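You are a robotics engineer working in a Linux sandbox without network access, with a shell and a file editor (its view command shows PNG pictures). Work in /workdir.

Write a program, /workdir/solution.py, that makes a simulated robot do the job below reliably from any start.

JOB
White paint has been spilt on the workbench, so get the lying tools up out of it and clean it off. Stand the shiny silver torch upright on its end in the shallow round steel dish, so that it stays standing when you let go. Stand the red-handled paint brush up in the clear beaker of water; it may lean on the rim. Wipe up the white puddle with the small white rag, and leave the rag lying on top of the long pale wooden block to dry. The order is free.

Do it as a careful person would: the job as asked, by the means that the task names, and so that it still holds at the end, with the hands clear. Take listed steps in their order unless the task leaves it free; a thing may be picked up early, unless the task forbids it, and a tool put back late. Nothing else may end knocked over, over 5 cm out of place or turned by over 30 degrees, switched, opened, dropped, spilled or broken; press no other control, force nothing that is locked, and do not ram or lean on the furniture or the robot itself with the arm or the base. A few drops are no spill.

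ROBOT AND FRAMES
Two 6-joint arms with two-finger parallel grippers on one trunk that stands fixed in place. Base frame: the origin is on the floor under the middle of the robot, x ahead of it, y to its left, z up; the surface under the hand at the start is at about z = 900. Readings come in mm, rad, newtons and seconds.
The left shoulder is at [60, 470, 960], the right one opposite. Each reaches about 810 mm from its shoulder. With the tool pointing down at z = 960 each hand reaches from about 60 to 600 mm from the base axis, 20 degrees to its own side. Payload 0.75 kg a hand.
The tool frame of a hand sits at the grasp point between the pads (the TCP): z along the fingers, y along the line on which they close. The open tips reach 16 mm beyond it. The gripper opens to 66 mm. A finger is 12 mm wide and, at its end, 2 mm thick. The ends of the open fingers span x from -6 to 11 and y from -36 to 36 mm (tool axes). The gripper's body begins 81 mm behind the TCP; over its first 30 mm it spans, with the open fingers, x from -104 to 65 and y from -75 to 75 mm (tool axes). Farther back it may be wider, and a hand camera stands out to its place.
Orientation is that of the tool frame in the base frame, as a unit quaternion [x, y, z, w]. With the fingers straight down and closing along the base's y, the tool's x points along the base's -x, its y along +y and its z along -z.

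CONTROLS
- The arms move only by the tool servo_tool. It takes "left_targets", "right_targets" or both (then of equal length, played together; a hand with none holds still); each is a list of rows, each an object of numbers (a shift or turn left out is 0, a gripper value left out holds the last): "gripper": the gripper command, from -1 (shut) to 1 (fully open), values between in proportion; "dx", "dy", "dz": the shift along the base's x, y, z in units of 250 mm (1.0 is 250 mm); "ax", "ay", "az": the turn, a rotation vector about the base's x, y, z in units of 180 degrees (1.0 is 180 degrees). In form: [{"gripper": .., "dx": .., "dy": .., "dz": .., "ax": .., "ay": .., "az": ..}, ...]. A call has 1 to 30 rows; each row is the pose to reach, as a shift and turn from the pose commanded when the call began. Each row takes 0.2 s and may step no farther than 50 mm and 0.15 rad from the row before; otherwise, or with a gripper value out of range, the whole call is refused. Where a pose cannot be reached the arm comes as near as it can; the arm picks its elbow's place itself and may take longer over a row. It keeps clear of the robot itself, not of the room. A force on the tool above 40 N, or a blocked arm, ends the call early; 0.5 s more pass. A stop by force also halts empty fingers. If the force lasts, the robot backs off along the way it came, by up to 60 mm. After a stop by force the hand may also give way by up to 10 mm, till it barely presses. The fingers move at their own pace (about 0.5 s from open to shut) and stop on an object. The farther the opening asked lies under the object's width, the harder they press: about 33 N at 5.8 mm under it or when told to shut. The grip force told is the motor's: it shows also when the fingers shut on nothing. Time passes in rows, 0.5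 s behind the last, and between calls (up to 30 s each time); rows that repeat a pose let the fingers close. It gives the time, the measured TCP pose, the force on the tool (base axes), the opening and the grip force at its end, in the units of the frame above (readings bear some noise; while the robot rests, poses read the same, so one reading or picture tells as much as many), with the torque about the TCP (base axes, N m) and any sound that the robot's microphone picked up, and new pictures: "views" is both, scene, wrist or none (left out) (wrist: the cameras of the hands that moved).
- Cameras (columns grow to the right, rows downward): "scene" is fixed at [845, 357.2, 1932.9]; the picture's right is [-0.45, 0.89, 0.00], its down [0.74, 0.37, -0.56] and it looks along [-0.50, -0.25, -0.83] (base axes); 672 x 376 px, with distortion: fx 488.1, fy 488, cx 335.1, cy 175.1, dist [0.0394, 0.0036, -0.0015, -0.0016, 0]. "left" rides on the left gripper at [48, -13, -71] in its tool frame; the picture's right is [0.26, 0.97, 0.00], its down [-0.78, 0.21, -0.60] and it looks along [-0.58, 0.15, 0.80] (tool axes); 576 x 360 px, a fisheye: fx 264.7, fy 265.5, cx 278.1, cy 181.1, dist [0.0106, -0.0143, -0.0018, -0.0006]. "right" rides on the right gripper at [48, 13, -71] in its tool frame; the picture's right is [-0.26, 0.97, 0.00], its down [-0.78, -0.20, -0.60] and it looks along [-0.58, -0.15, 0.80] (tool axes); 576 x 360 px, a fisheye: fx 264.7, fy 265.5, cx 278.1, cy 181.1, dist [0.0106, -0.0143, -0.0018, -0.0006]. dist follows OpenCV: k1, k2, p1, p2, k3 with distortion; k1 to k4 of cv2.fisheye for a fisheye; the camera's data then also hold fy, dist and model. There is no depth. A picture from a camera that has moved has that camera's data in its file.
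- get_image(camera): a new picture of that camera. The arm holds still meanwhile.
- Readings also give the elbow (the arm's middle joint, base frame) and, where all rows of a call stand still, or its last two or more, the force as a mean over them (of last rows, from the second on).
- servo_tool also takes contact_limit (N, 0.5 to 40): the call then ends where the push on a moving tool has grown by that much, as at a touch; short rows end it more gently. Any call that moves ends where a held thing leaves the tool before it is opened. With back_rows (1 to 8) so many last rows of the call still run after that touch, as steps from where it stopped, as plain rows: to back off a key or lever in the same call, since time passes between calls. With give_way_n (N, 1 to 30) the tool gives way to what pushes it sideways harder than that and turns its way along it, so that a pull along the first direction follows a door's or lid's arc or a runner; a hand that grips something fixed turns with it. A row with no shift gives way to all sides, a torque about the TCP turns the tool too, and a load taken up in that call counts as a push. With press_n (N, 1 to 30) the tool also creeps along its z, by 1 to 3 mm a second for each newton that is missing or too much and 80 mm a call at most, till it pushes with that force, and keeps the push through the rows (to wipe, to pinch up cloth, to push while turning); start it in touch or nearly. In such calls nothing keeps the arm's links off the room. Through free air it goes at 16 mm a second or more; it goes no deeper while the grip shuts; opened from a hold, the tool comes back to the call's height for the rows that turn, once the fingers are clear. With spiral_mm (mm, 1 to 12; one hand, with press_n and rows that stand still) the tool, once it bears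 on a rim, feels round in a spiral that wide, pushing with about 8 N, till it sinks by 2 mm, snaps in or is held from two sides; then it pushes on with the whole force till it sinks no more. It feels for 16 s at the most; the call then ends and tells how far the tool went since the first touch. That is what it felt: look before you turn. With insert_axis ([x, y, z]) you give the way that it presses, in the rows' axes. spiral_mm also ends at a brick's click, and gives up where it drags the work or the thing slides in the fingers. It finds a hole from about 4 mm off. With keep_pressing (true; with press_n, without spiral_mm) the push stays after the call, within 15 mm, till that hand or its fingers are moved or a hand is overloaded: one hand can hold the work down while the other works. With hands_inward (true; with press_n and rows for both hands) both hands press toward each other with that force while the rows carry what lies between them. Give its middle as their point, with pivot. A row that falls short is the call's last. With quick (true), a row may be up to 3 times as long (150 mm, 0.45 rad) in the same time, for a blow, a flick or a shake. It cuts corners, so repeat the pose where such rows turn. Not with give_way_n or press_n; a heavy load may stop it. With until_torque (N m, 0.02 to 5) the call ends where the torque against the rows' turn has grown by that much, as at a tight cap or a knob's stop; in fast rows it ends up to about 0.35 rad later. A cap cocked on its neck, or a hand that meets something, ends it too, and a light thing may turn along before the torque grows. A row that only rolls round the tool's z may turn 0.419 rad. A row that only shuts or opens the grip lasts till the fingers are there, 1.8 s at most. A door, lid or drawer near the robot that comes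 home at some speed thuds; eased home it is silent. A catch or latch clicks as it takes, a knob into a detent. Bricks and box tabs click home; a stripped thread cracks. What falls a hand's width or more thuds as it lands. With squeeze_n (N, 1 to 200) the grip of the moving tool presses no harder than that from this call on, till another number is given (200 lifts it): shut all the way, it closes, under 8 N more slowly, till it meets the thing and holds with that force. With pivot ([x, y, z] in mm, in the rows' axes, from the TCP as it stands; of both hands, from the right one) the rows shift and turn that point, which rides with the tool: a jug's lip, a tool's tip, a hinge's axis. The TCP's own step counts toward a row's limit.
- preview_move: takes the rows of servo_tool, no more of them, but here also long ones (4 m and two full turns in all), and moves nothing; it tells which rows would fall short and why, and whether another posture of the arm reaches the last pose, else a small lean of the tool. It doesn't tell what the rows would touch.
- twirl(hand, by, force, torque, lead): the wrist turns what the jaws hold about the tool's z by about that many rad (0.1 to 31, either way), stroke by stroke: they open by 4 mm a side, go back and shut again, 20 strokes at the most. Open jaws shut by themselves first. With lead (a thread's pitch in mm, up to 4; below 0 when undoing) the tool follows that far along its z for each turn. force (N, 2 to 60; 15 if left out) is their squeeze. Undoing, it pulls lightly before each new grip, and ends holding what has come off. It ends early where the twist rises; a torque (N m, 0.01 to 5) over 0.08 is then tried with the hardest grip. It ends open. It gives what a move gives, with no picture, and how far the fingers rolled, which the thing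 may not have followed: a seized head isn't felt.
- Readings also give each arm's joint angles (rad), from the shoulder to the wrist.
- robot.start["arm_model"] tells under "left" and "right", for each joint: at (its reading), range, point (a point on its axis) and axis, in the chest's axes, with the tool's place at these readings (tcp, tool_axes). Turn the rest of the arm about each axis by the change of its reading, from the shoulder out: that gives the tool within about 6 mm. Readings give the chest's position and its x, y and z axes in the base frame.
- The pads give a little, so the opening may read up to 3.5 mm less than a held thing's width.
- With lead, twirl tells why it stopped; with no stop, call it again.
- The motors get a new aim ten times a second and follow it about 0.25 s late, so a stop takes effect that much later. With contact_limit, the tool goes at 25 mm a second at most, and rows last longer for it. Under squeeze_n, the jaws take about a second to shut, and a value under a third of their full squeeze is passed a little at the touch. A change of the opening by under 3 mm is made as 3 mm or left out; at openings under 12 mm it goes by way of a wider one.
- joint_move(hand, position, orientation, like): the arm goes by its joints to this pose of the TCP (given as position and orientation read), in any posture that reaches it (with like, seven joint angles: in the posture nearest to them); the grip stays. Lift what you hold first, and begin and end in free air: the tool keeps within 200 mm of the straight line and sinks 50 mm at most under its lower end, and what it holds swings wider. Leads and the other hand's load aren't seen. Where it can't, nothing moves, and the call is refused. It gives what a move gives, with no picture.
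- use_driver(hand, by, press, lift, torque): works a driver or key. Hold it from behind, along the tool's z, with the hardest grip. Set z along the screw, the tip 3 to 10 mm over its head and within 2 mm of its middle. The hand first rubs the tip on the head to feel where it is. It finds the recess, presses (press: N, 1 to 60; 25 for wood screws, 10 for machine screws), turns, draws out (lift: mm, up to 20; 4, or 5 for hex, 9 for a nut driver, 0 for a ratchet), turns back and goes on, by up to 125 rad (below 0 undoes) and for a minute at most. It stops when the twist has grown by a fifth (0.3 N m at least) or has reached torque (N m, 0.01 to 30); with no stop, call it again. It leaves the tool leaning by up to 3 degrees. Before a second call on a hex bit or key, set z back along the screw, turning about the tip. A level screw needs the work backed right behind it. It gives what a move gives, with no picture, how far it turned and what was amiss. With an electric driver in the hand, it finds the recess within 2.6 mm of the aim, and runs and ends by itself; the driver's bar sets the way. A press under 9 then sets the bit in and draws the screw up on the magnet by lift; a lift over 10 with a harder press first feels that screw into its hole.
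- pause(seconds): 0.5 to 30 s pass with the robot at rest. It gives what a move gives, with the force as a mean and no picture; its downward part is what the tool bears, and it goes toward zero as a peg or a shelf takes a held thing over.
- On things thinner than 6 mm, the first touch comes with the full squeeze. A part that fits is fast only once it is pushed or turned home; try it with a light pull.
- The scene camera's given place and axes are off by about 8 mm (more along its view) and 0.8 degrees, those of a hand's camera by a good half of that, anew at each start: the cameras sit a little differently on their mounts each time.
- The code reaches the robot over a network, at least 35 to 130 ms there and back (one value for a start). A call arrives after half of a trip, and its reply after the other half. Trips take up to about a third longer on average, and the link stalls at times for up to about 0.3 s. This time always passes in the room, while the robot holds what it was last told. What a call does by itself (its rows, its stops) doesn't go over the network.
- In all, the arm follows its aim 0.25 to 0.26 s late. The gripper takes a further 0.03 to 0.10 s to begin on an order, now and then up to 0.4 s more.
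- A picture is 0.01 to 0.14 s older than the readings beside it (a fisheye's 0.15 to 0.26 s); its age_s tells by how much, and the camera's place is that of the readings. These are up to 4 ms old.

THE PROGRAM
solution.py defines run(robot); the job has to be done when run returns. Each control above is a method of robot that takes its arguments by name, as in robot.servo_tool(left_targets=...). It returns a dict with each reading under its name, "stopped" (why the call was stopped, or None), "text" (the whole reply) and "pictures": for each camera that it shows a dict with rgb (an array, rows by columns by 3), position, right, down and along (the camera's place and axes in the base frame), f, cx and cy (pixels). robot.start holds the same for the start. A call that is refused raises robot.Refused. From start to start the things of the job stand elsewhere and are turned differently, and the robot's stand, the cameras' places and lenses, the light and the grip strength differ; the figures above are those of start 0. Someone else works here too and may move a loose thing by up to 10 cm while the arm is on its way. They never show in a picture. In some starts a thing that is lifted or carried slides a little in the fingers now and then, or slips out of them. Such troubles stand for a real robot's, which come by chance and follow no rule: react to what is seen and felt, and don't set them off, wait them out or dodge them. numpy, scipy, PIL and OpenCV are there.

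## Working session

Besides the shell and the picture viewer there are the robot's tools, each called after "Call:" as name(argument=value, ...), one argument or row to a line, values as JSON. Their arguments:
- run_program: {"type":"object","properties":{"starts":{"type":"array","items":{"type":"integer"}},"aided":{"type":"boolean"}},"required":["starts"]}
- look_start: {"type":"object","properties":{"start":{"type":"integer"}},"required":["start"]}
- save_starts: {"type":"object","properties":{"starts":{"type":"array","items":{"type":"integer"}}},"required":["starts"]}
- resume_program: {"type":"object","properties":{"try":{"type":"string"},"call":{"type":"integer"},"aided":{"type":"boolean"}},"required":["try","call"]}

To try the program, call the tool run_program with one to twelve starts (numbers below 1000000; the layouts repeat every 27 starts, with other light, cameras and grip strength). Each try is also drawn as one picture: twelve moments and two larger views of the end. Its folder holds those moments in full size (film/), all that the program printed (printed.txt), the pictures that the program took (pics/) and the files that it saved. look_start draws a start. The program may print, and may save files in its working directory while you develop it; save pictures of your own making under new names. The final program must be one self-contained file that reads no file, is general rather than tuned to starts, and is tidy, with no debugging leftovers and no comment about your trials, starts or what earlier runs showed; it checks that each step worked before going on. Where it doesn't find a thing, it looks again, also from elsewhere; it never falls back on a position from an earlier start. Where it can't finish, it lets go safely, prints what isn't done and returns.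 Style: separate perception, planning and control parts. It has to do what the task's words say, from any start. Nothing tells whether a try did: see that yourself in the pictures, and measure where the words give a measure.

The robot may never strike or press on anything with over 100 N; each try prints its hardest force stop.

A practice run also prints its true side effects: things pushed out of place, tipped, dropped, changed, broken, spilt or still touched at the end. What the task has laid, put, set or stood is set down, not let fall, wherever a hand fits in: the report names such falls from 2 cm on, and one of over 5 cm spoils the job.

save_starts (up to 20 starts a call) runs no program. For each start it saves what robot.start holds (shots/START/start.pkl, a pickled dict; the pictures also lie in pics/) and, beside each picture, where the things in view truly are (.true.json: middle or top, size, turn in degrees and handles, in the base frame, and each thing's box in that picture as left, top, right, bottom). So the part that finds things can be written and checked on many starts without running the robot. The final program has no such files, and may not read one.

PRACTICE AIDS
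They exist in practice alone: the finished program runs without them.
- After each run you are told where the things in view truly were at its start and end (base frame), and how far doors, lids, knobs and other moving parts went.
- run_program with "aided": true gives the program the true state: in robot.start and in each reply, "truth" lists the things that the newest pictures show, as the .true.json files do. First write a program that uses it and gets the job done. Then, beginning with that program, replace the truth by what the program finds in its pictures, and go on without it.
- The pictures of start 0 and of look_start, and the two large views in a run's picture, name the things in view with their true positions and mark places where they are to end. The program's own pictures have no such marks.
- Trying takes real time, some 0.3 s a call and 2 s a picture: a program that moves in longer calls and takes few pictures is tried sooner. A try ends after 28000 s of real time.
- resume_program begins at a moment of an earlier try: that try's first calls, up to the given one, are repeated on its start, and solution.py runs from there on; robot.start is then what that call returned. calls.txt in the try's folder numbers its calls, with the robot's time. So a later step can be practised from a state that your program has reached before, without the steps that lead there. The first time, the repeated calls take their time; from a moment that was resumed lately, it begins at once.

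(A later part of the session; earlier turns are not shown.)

```bash
cd /workdir; mkdir -p dev view; cat > dev/truth_table.py <<'E'
import json,pickle,glob
import numpy as np
names=['torch','steel parts dish','paint brush','water beaker','white rag','maple offcut']
for s in range(40):
    T={}
    for c in ('scene','left','right'):
        for t in json.load(open(f'shots/{s}/pics/000_{c}.true.json'))['things']:
            T.setdefault(t['name'],t)
    d=pickle.load(open(f'shots/{s}/start.pkl','rb'))
    print(s,'cam',d['pictures']['scene']['position'],'L',d['left_position'],'R',d['right_position'], 'chest', d['chest position'])
    for n in names:
        t=T.get(n)
        if t is None: print('    ',n,None); continue
        print('    ',n[:8],t['centre'],t.get('size'),t.get('yaw'),t.get('handles',''),t.get('own_corners',''))
    print('    others',[n for n in T if n not in names])
E
python3 dev/truth_table.py | head -230
```

```text
0 cam [ 845.   357.2 1932.9] L [275.5, 223.4, 1207.4] R [300.4, -469.9, 1158.4] chest [-0.2, -0.0, 959.8]
     torch [336.0, 98.0, 922.0] [167.0, 44.0, 44.0] -74.0 [[329.0, 120.0, 918.0]] 
     steel pa [525.0, 92.0, 921.0] [150.0, 146.0, 42.0] -100.0  
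     paint br [343.0, -238.0, 908.0] [220.0, 51.0, 17.0] 171.0 [[407.0, -248.0, 908.0]] 
     water be [453.0, -102.0, 960.0] [96.0, 94.0, 120.0] 68.0  
     white ra [495.0, 241.0, 903.0] None None  [[442.0, 257.0, 903.0], [514.0, 193.0, 903.0], [547.0, 223.0, 903.0], [475.0, 287.0, 903.0]]
     maple of [374.0, 509.0, 910.0] [160.0, 60.0, 20.0] -11.0  
    others ['sanding block', 'inner neck holder bar', 'guitar neck', 'black meter plug', 'neck screw', 'red meter plug', 'high E guitar string', 'B guitar string', 'G guitar string']
1 cam [ 808.2 -856.6 2036. ] L [252.2, 144.3, 1206.6] R [300.7, -470.3, 1158.1] chest [-0.0, -0.2, 960.0]
     torch [395.0, 132.0, 922.0] [167.0, 44.0, 44.0] 108.0 [[403.0, 110.0, 918.0]] 
     steel pa [609.0, 85.0, 921.0] [150.0, 146.0, 42.0] 1.0  
     paint br [381.0, -341.0, 908.0] [220.0, 51.0, 17.0] 66.0 [[355.0, -400.0, 908.0]] 
     water be [473.0, -156.0, 960.0] [96.0, 94.0, 120.0] 17.0  
     white ra [545.0, 241.0, 903.0] None None  [[492.0, 257.0, 903.0], [564.0, 193.0, 903.0], [597.0, 223.0, 903.0], [525.0, 287.0, 903.0]]
     maple of [384.0, 408.0, 910.0] [160.0, 60.0, 20.0] 1.0  
    others ['guitar neck', 'inner neck holder bar', 'sanding block', 'sixth tuning peg', 'high E guitar string', 'B guitar string', 'outer neck holder bar', 'G guitar string', 'D guitar string', 'A guitar string']
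2 cam [ 691.3 -980.  1961.9] L [253.6, 141.9, 1206.1] R [300.2, -470.0, 1158.4] chest [-0.0, -0.1, 960.2]
     torch [314.0, 272.0, 922.0] [167.0, 44.0, 44.0] 82.0 [[312.0, 249.0, 918.0]] 
     steel pa [495.0, 85.0, 921.0] [150.0, 146.0, 42.0] 176.0  
     paint br [362.0, -384.0, 908.0] [220.0, 51.0, 17.0] 130.0 [[403.0, -434.0, 908.0]] 
     water be [456.0, -91.0, 960.0] [96.0, 94.0, 120.0] 92.0  
     white ra [495.0, 241.0, 903.0] None None  [[442.0, 257.0, 903.0], [514.0, 193.0, 903.0], [547.0, 223.0, 903.0], [475.0, 287.0, 903.0]]
     maple of [302.0, 467.0, 910.0] [160.0, 60.0, 20.0] -59.0  
    others ['sanding block', 'inner neck holder bar', 'guitar neck', 'black meter plug', 'spare knob', 'red meter plug', 'high E guitar string', 'B guitar string', 'G guitar string', 'D guitar string']
3 cam [ 492.  -695.9 1799.3] L [300.4, 469.7, 1157.5] R [300.9, -470.2, 1158.6] chest [0.0, -0.1, 959.9]
     torch [392.0, 215.0, 922.0] [167.0, 44.0, 44.0] 65.0 [[383.0, 194.0, 918.0]] 
     steel pa [619.0, 94.0, 921.0] [150.0, 146.0, 42.0] -95.0  
     paint br [406.0, -328.0, 908.0] [220.0, 51.0, 17.0] -57.0 [[371.0, -274.0, 908.0]] 
     water be [481.0, -70.0, 960.0] [96.0, 94.0, 120.0] -96.0  
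     white ra [545.0, 241.0, 903.0] None None  [[492.0, 257.0, 903.0], [564.0, 193.0, 903.0], [597.0, 223.0, 903.0], [525.0, 287.0, 903.0]]
     maple of [351.0, 403.0, 910.0] [160.0, 60.0, 20.0] 54.0  
    others ['old bridge plate', 'guitar neck', 'inner neck holder bar', 'sanding block', 'high E guitar string', 'B guitar string', 'G guitar string', 'outer neck holder bar', 'D guitar string', 'dull control plate']
4 cam [ 741.8 -658.5 1792. ] L [299.7, 189.7, 1207.0] R [300.5, -470.3, 1158.6] chest [-0.1, -0.1, 959.9]
     torch [360.0, 228.0, 922.0] [167.0, 44.0, 44.0] -86.0 [[358.0, 251.0, 918.0]] 
     steel pa [587.0, 100.0, 921.0] [150.0, 146.0, 42.0] 78.0  
     paint br [410.0, -408.0, 908.0] [220.0, 51.0, 17.0] 89.0 [[409.0, -472.0, 908.0]] 
     water be [519.0, -62.0, 960.0] [96.0, 94.0, 120.0] 93.0  
     white ra [545.0, 241.0, 903.0] None None  [[492.0, 257.0, 903.0], [564.0, 193.0, 903.0], [597.0, 223.0, 903.0], [525.0, 287.0, 903.0]]
     maple of [437.0, 415.0, 910.0] [160.0, 60.0, 20.0] 54.0  
    others ['guitar neck', 'inner neck holder bar', 'sanding block', 'sixth tuning peg', 'high E guitar string', 'B guitar string', 'outer neck holder bar', 'G guitar string', 'D guitar string', 'A guitar string']
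5 cam [ 749.4 -719.3 1721.9] L [300.5, 470.0, 1158.0] R [300.5, -469.7, 1158.4] chest [-0.1, 0.2, 960.0]
     torch [419.0, 308.0, 922.0] [167.0, 44.0, 44.0] -39.0 [[400.0, 322.0, 918.0]] 
     steel pa [624.0, 102.0, 921.0] [150.0, 146.0, 42.0] 80.0  
     paint br [467.0, -388.0, 908.0] [220.0, 51.0, 17.0] 144.0 [[519.0, -426.0, 908.0]] 
     water be [528.0, -65.0, 960.0] [96.0, 94.0, 120.0] 173.0  
     white ra [595.0, 241.0, 903.0] None None  [[542.0, 257.0, 903.0], [614.0, 193.0, 903.0], [647.0, 223.0, 903.0], [575.0, 287.0, 903.0]]
     maple of [465.0, 504.0, 910.0] [160.0, 60.0, 20.0] -88.0  
    others ['guitar neck', 'inner neck holder bar', 'sixth tuning peg', 'outer neck holder bar', 'old bridge plate', 'fifth tuning peg', 'G guitar string', 'B guitar string', 'high E guitar string', 'D guitar string']
6 cam [ 943.8  622.8 1655.7] L [252.9, 143.2, 1207.3] R [300.6, -469.4, 1158.4] chest [0.2, -0.0, 960.1]
     torch [350.0, 219.0, 922.0] [167.0, 44.0, 44.0] -61.0 [[338.0, 239.0, 918.0]] 
     steel pa [583.0, 84.0, 921.0] [150.0, 146.0, 42.0] 7.0  
     paint br [507.0, -318.0, 908.0] [220.0, 51.0, 17.0] 3.0 [[443.0, -322.0, 908.0]] 
     water be [487.0, -168.0, 960.0] [96.0, 94.0, 120.0] -63.0  
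     white ra [545.0, 241.0, 903.0] None None  [[492.0, 257.0, 903.0], [564.0, 193.0, 903.0], [597.0, 223.0, 903.0], [525.0, 287.0, 903.0]]
     maple of [367.0, 425.0, 910.0] [160.0, 60.0, 20.0] -133.0  
    others ['guitar neck', 'inner neck holder bar', 'sanding block', 'high E guitar string', 'B guitar string', 'outer neck holder bar', 'G guitar string', 'D guitar string', 'A guitar string', 'low E guitar string']
7 cam [ 627.9 -710.8 1693.4] L [288.4, 206.3, 1207.8] R [300.4, -470.6, 1158.3] chest [0.1, 0.1, 960.0]
     torch [306.0, 202.0, 922.0] [167.0, 44.0, 44.0] -73.0 [[298.0, 224.0, 918.0]] 
     steel pa [537.0, 92.0, 921.0] [150.0, 146.0, 42.0] 173.0  
     paint br [468.0, -320.0, 908.0] [220.0, 51.0, 17.0] -72.0 [[448.0, -259.0, 908.0]] 
     water be [450.0, -85.0, 960.0] [96.0, 94.0, 120.0] 110.0  
     white ra [495.0, 241.0, 903.0] None None  [[442.0, 257.0, 903.0], [514.0, 193.0, 903.0], [547.0, 223.0, 903.0], [475.0, 287.0, 903.0]]
     maple of [385.0, 381.0, 910.0] [160.0, 60.0, 20.0] -7.0  
    others ['sanding block', 'inner neck holder bar', 'guitar neck', 'black meter plug', 'red meter plug', 'high E guitar string', 'B guitar string', 'G guitar string', 'spare knob', 'D guitar string']
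8 cam [ 830.1  650.  1751.8] L [302.4, 185.5, 1207.6] R [300.4, -470.1, 1158.4] chest [0.2, -0.0, 960.0]
     torch [395.0, 229.0, 922.0] [167.0, 44.0, 44.0] 153.0 [[416.0, 219.0, 918.0]] 
     steel pa [610.0, 93.0, 921.0] [150.0, 146.0, 42.0] -157.0  
     paint br [405.0, -251.0, 908.0] [220.0, 51.0, 17.0] -149.0 [[460.0, -217.0, 908.0]] 
     water be [495.0, -81.0, 960.0] [96.0, 94.0, 120.0] -174.0  
     white ra [545.0, 241.0, 903.0] None None  [[492.0, 257.0, 903.0], [564.0, 193.0, 903.0], [597.0, 223.0, 903.0], [525.0, 287.0, 903.0]]
     maple of [396.0, 426.0, 910.0] [160.0, 60.0, 20.0] -136.0  
    others ['guitar neck', 'sanding block', 'inner neck holder bar', 'high E guitar string', 'B guitar string', 'outer neck holder bar', 'G guitar string', 'D guitar string', 'A guitar string', 'low E guitar string']
9 cam [ 188.4 -966.1 1978.8] L [304.8, 181.3, 1207.1] R [300.7, -470.6, 1158.3] chest [-0.1, -0.1, 960.1]
     torch [378.0, 138.0, 922.0] [167.0, 44.0, 44.0] 56.0 [[366.0, 118.0, 918.0]] 
     steel pa [540.0, 80.0, 921.0] [150.0, 146.0, 42.0] -90.0  
     paint br [402.0, -330.0, 908.0] [220.0, 51.0, 17.0] 144.0 [[454.0, -367.0, 908.0]] 
     water be [480.0, -158.0, 960.0] [96.0, 94.0, 120.0] -121.0  
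     white ra [545.0, 241.0, 903.0] None None  [[492.0, 257.0, 903.0], [564.0, 193.0, 903.0], [597.0, 223.0, 903.0], [525.0, 287.0, 903.0]]
     maple of [369.0, 304.0, 910.0] [160.0, 60.0, 20.0] 163.0  
    others ['guitar neck', 'inner neck holder bar', 'sanding block', 'high E guitar string', 'B guitar string', 'G guitar string', 'D guitar string', 'A guitar string', 'low E guitar string', 'black meter plug']
10 cam [ 630.2 -562.2 1837.5] L [295.7, 196.5, 1207.6] R [300.3, -470.5, 1158.1] chest [-0.0, 0.2, 960.0]
     torch [343.0, 169.0, 922.0] [167.0, 44.0, 44.0] -160.0 [[365.0, 178.0, 918.0]] 
     steel pa [490.0, 30.0, 921.0] [150.0, 146.0, 42.0] -90.0  
     paint br [420.0, -308.0, 908.0] [220.0, 51.0, 17.0] -71.0 [[400.0, -247.0, 908.0]] 
     water be [452.0, -110.0, 960.0] [96.0, 94.0, 120.0] -2.0  
     white ra [495.0, 191.0, 903.0] None None  [[442.0, 207.0, 903.0], [514.0, 143.0, 903.0], [547.0, 173.0, 903.0], [475.0, 237.0, 903.0]]
     maple of [368.0, 436.0, 910.0] [160.0, 60.0, 20.0] 156.0  
    others ['sanding block', 'black meter plug', 'guitar neck', 'spare knob', 'red meter plug', 'old bridge plate']
11 cam [ 958.6  381.9 1906. ] L [295.5, 196.8, 1208.0] R [300.6, -470.1, 1158.2] chest [0.2, 0.1, 960.3]
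     torch [402.0, 181.0, 922.0] [167.0, 44.0, 44.0] 118.0 [[414.0, 161.0, 918.0]] 
     steel pa [670.0, 91.0, 921.0] [150.0, 146.0, 42.0] 165.0  
     paint br [415.0, -264.0, 908.0] [220.0, 51.0, 17.0] -56.0 [[379.0, -211.0, 908.0]] 
     water be [536.0, -94.0, 960.0] [96.0, 94.0, 120.0] 88.0  
     white ra [595.0, 241.0, 903.0] None None  [[542.0, 257.0, 903.0], [614.0, 193.0, 903.0], [647.0, 223.0, 903.0], [575.0, 287.0, 903.0]]
     maple of [505.0, 466.0, 910.0] [160.0, 60.0, 20.0] 92.0  
    others ['guitar neck', 'inner neck holder bar', 'sixth tuning peg', 'outer neck holder bar', 'G guitar string', 'B guitar string', 'high E guitar string', 'sanding block', 'D guitar string', 'A guitar string']
12 cam [ 790.6  699.5 1832.2] L [249.2, 149.5, 1207.3] R [300.7, -470.4, 1158.6] chest [0.0, 0.1, 960.0]
     torch [364.0, 115.0, 922.0] [167.0, 44.0, 44.0] 91.0 [[365.0, 92.0, 918.0]] 
     steel pa [540.0, 80.0, 921.0] [150.0, 146.0, 42.0] -90.0  
     paint br [533.0, -339.0, 908.0] [220.0, 51.0, 17.0] 115.0 [[560.0, -397.0, 908.0]] 
     water be [495.0, -79.0, 960.0] [96.0, 94.0, 120.0] -24.0  
     white ra [545.0, 241.0, 903.0] None None  [[492.0, 257.0, 903.0], [564.0, 193.0, 903.0], [597.0, 223.0, 903.0], [525.0, 287.0, 903.0]]
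     maple of [353.0, 505.0, 910.0] [160.0, 60.0, 20.0] 70.0  
    others ['guitar neck', 'inner neck holder bar', 'sanding block', 'high E guitar string', 'B guitar string', 'outer neck holder bar', 'G guitar string', 'D guitar string', 'A guitar string', 'low E guitar string']
13 cam [ 534.   920.1 1684.9] L [251.8, 144.8, 1207.1] R [300.3, -470.0, 1158.5] chest [0.1, 0.2, 960.1]
     torch [377.0, 313.0, 922.0] [167.0, 44.0, 44.0] 2.0 [[354.0, 312.0, 917.0]] 
     steel pa [541.0, 110.0, 921.0] [150.0, 146.0, 42.0] 4.0  
     paint br [545.0, -342.0, 908.0] [220.0, 51.0, 17.0] -120.0 [[577.0, -286.0, 908.0]] 
     water be [488.0, -65.0, 960.0] [96.0, 94.0, 120.0] -70.0  
     white ra [545.0, 241.0, 903.0] None None  [[492.0, 257.0, 903.0], [564.0, 193.0, 903.0], [597.0, 223.0, 903.0], [525.0, 287.0, 903.0]]
     maple of [355.0, 492.0, 910.0] [160.0, 60.0, 20.0] 80.0  
    others ['guitar neck', 'inner neck holder bar', 'sanding block', 'high E guitar string', 'B guitar string', 'outer neck holder bar', 'G guitar string', 'D guitar string', 'A guitar string', 'low E guitar string']
14 cam [ 740.6 -493.7 1910.4] L [286.3, 209.2, 1207.3] R [300.6, -469.9, 1158.5] chest [-0.1, 0.1, 960.1]
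     torch [389.0, 179.0, 922.0] [167.0, 44.0, 44.0] 39.0 [[371.0, 164.0, 918.0]] 
     steel pa [636.0, 98.0, 921.0] [150.0, 146.0, 42.0] -90.0  
     paint br [382.0, -374.0, 908.0] [220.0, 51.0, 17.0] 11.0 [[319.0, -386.0, 908.0]] 
     water be [505.0, -151.0, 960.0] [96.0, 94.0, 120.0] 83.0  
     white ra [545.0, 241.0, 903.0] None None  [[492.0, 257.0, 903.0], [564.0, 193.0, 903.0], [597.0, 223.0, 903.0], [525.0, 287.0, 903.0]]
     maple of [448.0, 488.0, 910.0] [160.0, 60.0, 20.0] 77.0  
    others ['guitar neck', 'inner neck holder bar', 'sanding block', 'sixth tuning peg', 'high E guitar string', 'B guitar string', 'G guitar string', 'outer neck holder bar', 'D guitar string', 'A guitar string']
15 cam [ 891.1 -425.1 1790.3] L [300.3, 469.9, 1158.6] R [300.7, -470.1, 1158.3] chest [-0.0, -0.2, 959.9]
     torch [298.0, 217.0, 922.0] [167.0, 44.0, 44.0] -123.0 [[310.0, 237.0, 918.0]] 
     steel pa [552.0, 38.0, 921.0] [150.0, 146.0, 42.0] 95.0  
     paint br [391.0, -228.0, 908.0] [220.0, 51.0, 17.0] 3.0 [[327.0, -232.0, 908.0]] 
     water be [444.0, -113.0, 960.0] [96.0, 94.0, 120.0] 84.0  
     white ra [495.0, 191.0, 903.0] None None  [[442.0, 207.0, 903.0], [514.0, 143.0, 903.0], [547.0, 173.0, 903.0], [475.0, 237.0, 903.0]]
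     maple of [389.0, 425.0, 910.0] [160.0, 60.0, 20.0] 124.0  
    others ['old bridge plate', 'sanding block', 'dull control plate', 'black meter plug', 'guitar neck', 'inner neck holder bar', 'spare knob', 'red meter plug']
16 cam [ 256.4 -621.2 1834. ] L [300.3, 469.8, 1158.2] R [300.4, -470.4, 1158.3] chest [0.2, -0.1, 960.0]
     torch [434.0, 257.0, 922.0] [167.0, 44.0, 44.0] 127.0 [[449.0, 239.0, 918.0]] 
     steel pa [634.0, 44.0, 921.0] [150.0, 146.0, 42.0] -10.0  
     paint br [526.0, -329.0, 908.0] [220.0, 51.0, 17.0] -75.0 [[510.0, -267.0, 908.0]] 
     water be [536.0, -124.0, 960.0] [96.0, 94.0, 120.0] 74.0  
     white ra [595.0, 191.0, 903.0] None None  [[542.0, 207.0, 903.0], [614.0, 143.0, 903.0], [647.0, 173.0, 903.0], [575.0, 237.0, 903.0]]
     maple of [490.0, 446.0, 910.0] [160.0, 60.0, 20.0] 93.0  
    others ['old bridge plate', 'guitar neck', 'inner neck holder bar', 'outer neck holder bar', 'sanding block']
17 cam [ 993.5 1038.  1801.9] L [300.5, 470.1, 1158.4] R [300.4, -470.3, 1158.4] chest [-0.0, 0.1, 960.1]
     torch [424.0, 138.0, 922.0] [167.0, 44.0, 44.0] 16.0 [[402.0, 131.0, 917.0]] 
     steel pa [646.0, 87.0, 921.0] [150.0, 146.0, 42.0] 16.0  
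     paint br [444.0, -400.0, 908.0] [220.0, 51.0, 17.0] 87.0 [[440.0, -464.0, 908.0]] 
     water be [547.0, -80.0, 960.0] [96.0, 94.0, 120.0] -107.0  
     white ra [595.0, 241.0, 903.0] None None  [[542.0, 257.0, 903.0], [614.0, 193.0, 903.0], [647.0, 223.0, 903.0], [575.0, 287.0, 903.0]]
     maple of [464.0, 431.0, 910.0] [160.0, 60.0, 20.0] 50.0  
    others ['guitar neck', 'inner neck holder bar', 'sixth tuning peg', 'outer neck holder bar', 'old bridge plate', 'G guitar string', 'B guitar string', 'high E guitar string', 'sanding block', 'D guitar string']
18 cam [ 534.9  791.5 1811.3] L [300.2, 470.3, 1157.5] R [300.4, -469.9, 1158.8] chest [-0.1, -0.0, 959.8]
     torch [455.0, 114.0, 922.0] [167.0, 44.0, 44.0] -89.0 [[454.0, 137.0, 918.0]] 
     steel pa [598.0, 99.0, 921.0] [150.0, 146.0, 42.0] 101.0  
     paint br [428.0, -389.0, 908.0] [220.0, 51.0, 17.0] 176.0 [[492.0, -394.0, 908.0]] 
     water be [512.0, -140.0, 960.0] [96.0, 94.0, 120.0] -21.0  
     white ra [545.0, 241.0, 903.0] None None  [[492.0, 257.0, 903.0], [564.0, 193.0, 903.0], [597.0, 223.0, 903.0], [525.0, 287.0, 903.0]]
     maple of [390.0, 522.0, 910.0] [160.0, 60.0, 20.0] -20.0  
    others ['old bridge plate', 'guitar neck', 'inner neck holder bar', 'sanding block', 'high E guitar string', 'B guitar string', 'outer neck holder bar', 'G guitar string', 'D guitar string', 'dull control plate']
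19 cam [ 763.9  533.6 1744. ] L [299.8, 469.8, 1158.0] R [300.3, -469.6, 1158.3] chest [-0.1, 0.0, 960.1]
     torch [369.0, 57.0, 922.0] [167.0, 44.0, 44.0] -88.0 [[368.0, 80.0, 918.0]] 
     steel pa [490.0, 30.0, 921.0] [150.0, 146.0, 42.0] -90.0  
     paint br [421.0, -292.0, 908.0] [220.0, 51.0, 17.0] 62.0 [[391.0, -349.0, 908.0]] 
     water be [460.0, -120.0, 960.0] [96.0, 94.0, 120.0] -90.0  
     white ra [495.0, 191.0, 903.0] None None  [[442.0, 207.0, 903.0], [514.0, 143.0, 903.0], [547.0, 173.0, 903.0], [475.0, 237.0, 903.0]]
     maple of [321.0, 304.0, 910.0] [160.0, 60.0, 20.0] -76.0  
    others ['old bridge plate', 'sanding block', 'dull control plate', 'black meter plug', 'guitar neck', 'inner neck holder bar', 'spare knob', 'red meter plug', 'neck screw']
20 cam [ 611.5 -624.5 1810. ] L [306.3, 178.6, 1206.2] R [300.6, -470.5, 1158.2] chest [0.1, 0.2, 960.0]
     torch [373.0, 124.0, 922.0] [167.0, 44.0, 44.0] 65.0 [[364.0, 103.0, 918.0]] 
     steel pa [584.0, 85.0, 921.0] [150.0, 146.0, 42.0] 164.0  
     paint br [471.0, -291.0, 908.0] [220.0, 51.0, 17.0] -159.0 [[531.0, -268.0, 908.0]] 
     water be [510.0, -140.0, 960.0] [96.0, 94.0, 120.0] -150.0  
     white ra [545.0, 241.0, 903.0] None None  [[492.0, 257.0, 903.0], [564.0, 193.0, 903.0], [597.0, 223.0, 903.0], [525.0, 287.0, 903.0]]
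     maple of [461.0, 395.0, 910.0] [160.0, 60.0, 20.0] 174.0  
    others ['guitar neck', 'inner neck holder bar', 'sanding block', 'sixth tuning peg', 'high E guitar string', 'B guitar string', 'G guitar string', 'D guitar string', 'A guitar string', 'low E guitar string']
21 cam [ 780.3  768.4 1605.2] L [300.1, 469.6, 1158.4] R [300.4, -469.7, 1158.7] chest [-0.2, 0.0, 959.9]
     torch [358.0, 144.0, 922.0] [167.0, 44.0, 44.0] -80.0 [[353.0, 167.0, 918.0]] 
     steel pa [531.0, 43.0, 921.0] [150.0, 146.0, 42.0] -85.0  
     paint br [341.0, -449.0, 908.0] [220.0, 51.0, 17.0] 165.0 [[403.0, -465.0, 908.0]] 
     water be [429.0, -139.0, 960.0] [96.0, 94.0, 120.0] 92.0  
     white ra [495.0, 191.0, 903.0] None None  [[442.0, 207.0, 903.0], [514.0, 143.0, 903.0], [547.0, 173.0, 903.0], [475.0, 237.0, 903.0]]
     maple of [315.0, 432.0, 910.0] [160.0, 60.0, 20.0] 56.0  
    others ['old bridge plate', 'sanding block', 'dull control plate', 'black meter plug', 'guitar neck', 'inner neck holder bar', 'spare knob', 'red meter plug']
22 cam [ 808.5  788.5 1639.4] L [307.4, 178.8, 1206.6] R [300.4, -470.3, 1158.6] chest [-0.3, -0.1, 960.0]
     torch [390.0, 165.0, 922.0] [167.0, 44.0, 44.0] -79.0 [[385.0, 188.0, 918.0]] 
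     steel pa [574.0, 86.0, 921.0] [150.0, 146.0, 42.0] 2.0  
     paint br [565.0, -319.0, 908.0] [220.0, 51.0, 17.0] 15.0 [[503.0, -335.0, 908.0]] 
     water be [546.0, -74.0, 960.0] [96.0, 94.0, 120.0] -172.0  
     white ra [595.0, 241.0, 903.0] None None  [[542.0, 257.0, 903.0], [614.0, 193.0, 903.0], [647.0, 223.0, 903.0], [575.0, 287.0, 903.0]]
     maple of [415.0, 471.0, 910.0] [160.0, 60.0, 20.0] -143.0  
    others ['guitar neck', 'inner neck holder bar', 'outer neck holder bar', 'G guitar string', 'B guitar string', 'high E guitar string', 'sanding block', 'D guitar string', 'A guitar string', 'low E guitar string']
23 cam [ 539.4  693.6 1803.5] L [281.4, 214.8, 1208.0] R [300.4, -469.8, 1158.4] chest [-0.1, -0.0, 959.8]
     torch [319.0, 249.0, 922.0] [167.0, 44.0, 44.0] 155.0 [[340.0, 240.0, 918.0]] 
     steel pa [577.0, 94.0, 921.0] [150.0, 146.0, 42.0] 19.0  
     paint br [335.0, -325.0, 908.0] [220.0, 51.0, 17.0] -2.0 [[271.0, -323.0, 908.0]] 
     water be [460.0, -70.0, 960.0] [96.0, 94.0, 120.0] -90.0  
     white ra [495.0, 241.0, 903.0] None None  [[442.0, 257.0, 903.0], [514.0, 193.0, 903.0], [547.0, 223.0, 903.0], [475.0, 287.0, 903.0]]
     maple of [362.0, 436.0, 910.0] [160.0, 60.0, 20.0] -26.0  
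    others ['sanding block', 'inner neck holder bar', 'guitar neck', 'black meter plug', 'red meter plug', 'high E guitar string', 'B guitar string', 'G guitar string', 'spare knob', 'D guitar string']
24 cam [ 471.1 -601.3 1876.2] L [295.5, 196.5, 1207.2] R [300.2, -470.4, 1158.6] chest [0.0, -0.1, 960.1]
     torch [338.0, 192.0, 922.0] [167.0, 44.0, 44.0] 160.0 [[360.0, 185.0, 918.0]] 
     steel pa [568.0, 112.0, 921.0] [150.0, 146.0, 42.0] 91.0  
     paint br [445.0, -305.0, 908.0] [220.0, 51.0, 17.0] 72.0 [[425.0, -366.0, 908.0]] 
     water be [438.0, -54.0, 960.0] [96.0, 94.0, 120.0] 74.0  
     white ra [495.0, 241.0, 903.0] None None  [[442.0, 257.0, 903.0], [514.0, 193.0, 903.0], [547.0, 223.0, 903.0], [475.0, 287.0, 903.0]]
     maple of [397.0, 492.0, 910.0] [160.0, 60.0, 20.0] -119.0  
    others ['sanding block', 'guitar neck', 'black meter plug', 'red meter plug', 'high E guitar string', 'B guitar string', 'G guitar string', 'spare knob', 'D guitar string', 'blue parts bin']
25 cam [ 678.9 -680.8 1729.2] L [297.4, 192.9, 1207.6] R [300.8, -469.7, 1158.2] chest [0.1, -0.1, 960.1]
     torch [386.0, 137.0, 922.0] [167.0, 44.0, 44.0] -104.0 [[391.0, 160.0, 918.0]] 
     steel pa [540.0, 80.0, 921.0] [150.0, 146.0, 42.0] -90.0  
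     paint br [409.0, -293.0, 908.0] [220.0, 51.0, 17.0] 108.0 [[429.0, -354.0, 908.0]] 
     water be [518.0, -88.0, 960.0] [96.0, 94.0, 120.0] 171.0  
     white ra [545.0, 241.0, 903.0] None None  [[492.0, 257.0, 903.0], [564.0, 193.0, 903.0], [597.0, 223.0, 903.0], [525.0, 287.0, 903.0]]
     maple of [323.0, 502.0, 910.0] [160.0, 60.0, 20.0] 90.0  
    others ['guitar neck', 'inner neck holder bar', 'sanding block', 'sixth tuning peg', 'high E guitar string', 'B guitar string', 'outer neck holder bar', 'G guitar string', 'D guitar string', 'A guitar string']
26 cam [ 865.3 1032.7 1890.6] L [300.6, 470.3, 1157.9] R [300.2, -470.4, 1158.5] chest [0.0, -0.1, 959.9]
     torch [354.0, 159.0, 922.0] [167.0, 44.0, 44.0] 107.0 [[361.0, 137.0, 918.0]] 
     steel pa [556.0, 53.0, 921.0] [150.0, 146.0, 42.0] 176.0  
     paint br [460.0, -375.0, 908.0] [220.0, 51.0, 17.0] -152.0 [[517.0, -344.0, 908.0]] 
     water be [388.0, -209.0, 960.0] [96.0, 94.0, 120.0] -86.0  
     white ra [495.0, 191.0, 903.0] None None  [[442.0, 207.0, 903.0], [514.0, 143.0, 903.0], [547.0, 173.0, 903.0], [475.0, 237.0, 903.0]]
     maple of [392.0, 454.0, 910.0] [160.0, 60.0, 20.0] 87.0  
    others ['old bridge plate', 'sanding block', 'dull control plate', 'black meter plug', 'guitar neck', 'spare knob', 'red meter plug']
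27 cam [ 829.6 -511.6 1805.1] L [301.6, 187.0, 1206.6] R [300.5, -470.1, 1158.5] chest [0.1, -0.2, 960.0]
     torch [336.0, 98.0, 922.0] [167.0, 44.0, 44.0] -74.0 [[329.0, 120.0, 918.0]] 
     steel pa [525.0, 92.0, 921.0] [150.0, 146.0, 42.0] -100.0  
     paint br [343.0, -238.0, 908.0] [220.0, 51.0, 17.0] 171.0 [[407.0, -248.0, 908.0]] 
     water be [453.0, -102.0, 960.0] [96.0, 94.0, 120.0] 68.0  
     white ra [495.0, 241.0, 903.0] None None  [[442.0, 257.0, 903.0], [514.0, 193.0, 903.0], [547.0, 223.0, 903.0], [475.0, 287.0, 903.0]]
     maple of [374.0, 509.0, 910.0] [160.0, 60.0, 20.0] -11.0  
    others ['sanding block', 'inner neck holder bar', 'guitar neck', 'black meter plug', 'red meter plug', 'high E guitar string', 'B guitar string', 'G guitar string', 'D guitar string', 'spare knob']
28 cam [ 755.   557.7 1799.9] L [300.5, 470.4, 1158.0] R [300.8, -470.3, 1158.1] chest [0.2, 0.0, 960.0]
     torch [395.0, 132.0, 922.0] [167.0, 44.0, 44.0] 108.0 [[403.0, 110.0, 918.0]] 
     steel pa [609.0, 85.0, 921.0] [150.0, 146.0, 42.0] 1.0  
     paint br [381.0, -341.0, 908.0] [220.0, 51.0, 17.0] 66.0 [[355.0, -400.0, 908.0]] 
     water be [473.0, -156.0, 960.0] [96.0, 94.0, 120.0] 17.0  
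     white ra [545.0, 241.0, 903.0] None None  [[492.0, 257.0, 903.0], [564.0, 193.0, 903.0], [597.0, 223.0, 903.0], [525.0, 287.0, 903.0]]
```

```bash
cd /workdir; cat > dev/montage.py <<'E'
import sys,pickle,cv2,numpy as np
def mont(ims,cols):
    h=max(i.shape[0] for i in ims); w=max(i.shape[1] for i in ims)
    rows=(len(ims)+cols-1)//cols
    o=np.zeros((rows*h,cols*w,3),np.uint8)
    for k,i in enumerate(ims):
        o[k//cols*h:k//cols*h+i.shape[0],k%cols*w:k%cols*w+i.shape[1]]=i
    return o
if __name__=='__main__':
    cam=sys.argv[1]; ss=[int(a) for a in sys.argv[3:]]
    ims=[]
    for s in ss:
        d=pickle.load(open(f'shots/{s}/start.pkl','rb'))
        im=np.ascontiguousarray(d['pictures'][cam]['rgb'][:,:,::-1])
        cv2.putText(im,str(s),(5,20),0,0.7,(0,255,255),2)
        ims.append(im)
    cv2.imwrite(sys.argv[2],mont(ims,3))
E
python3 dev/montage.py scene view/m0.png 0 1 2 3 4 5 6 7 8; python3 dev/montage.py scene view/m1.png 9 10 11 12 13 14 15 16 17;  python3 dev/montage.py scene view/m2.png 18 19 20 21 22 23 24 25 26
```

```text
(no output)
```

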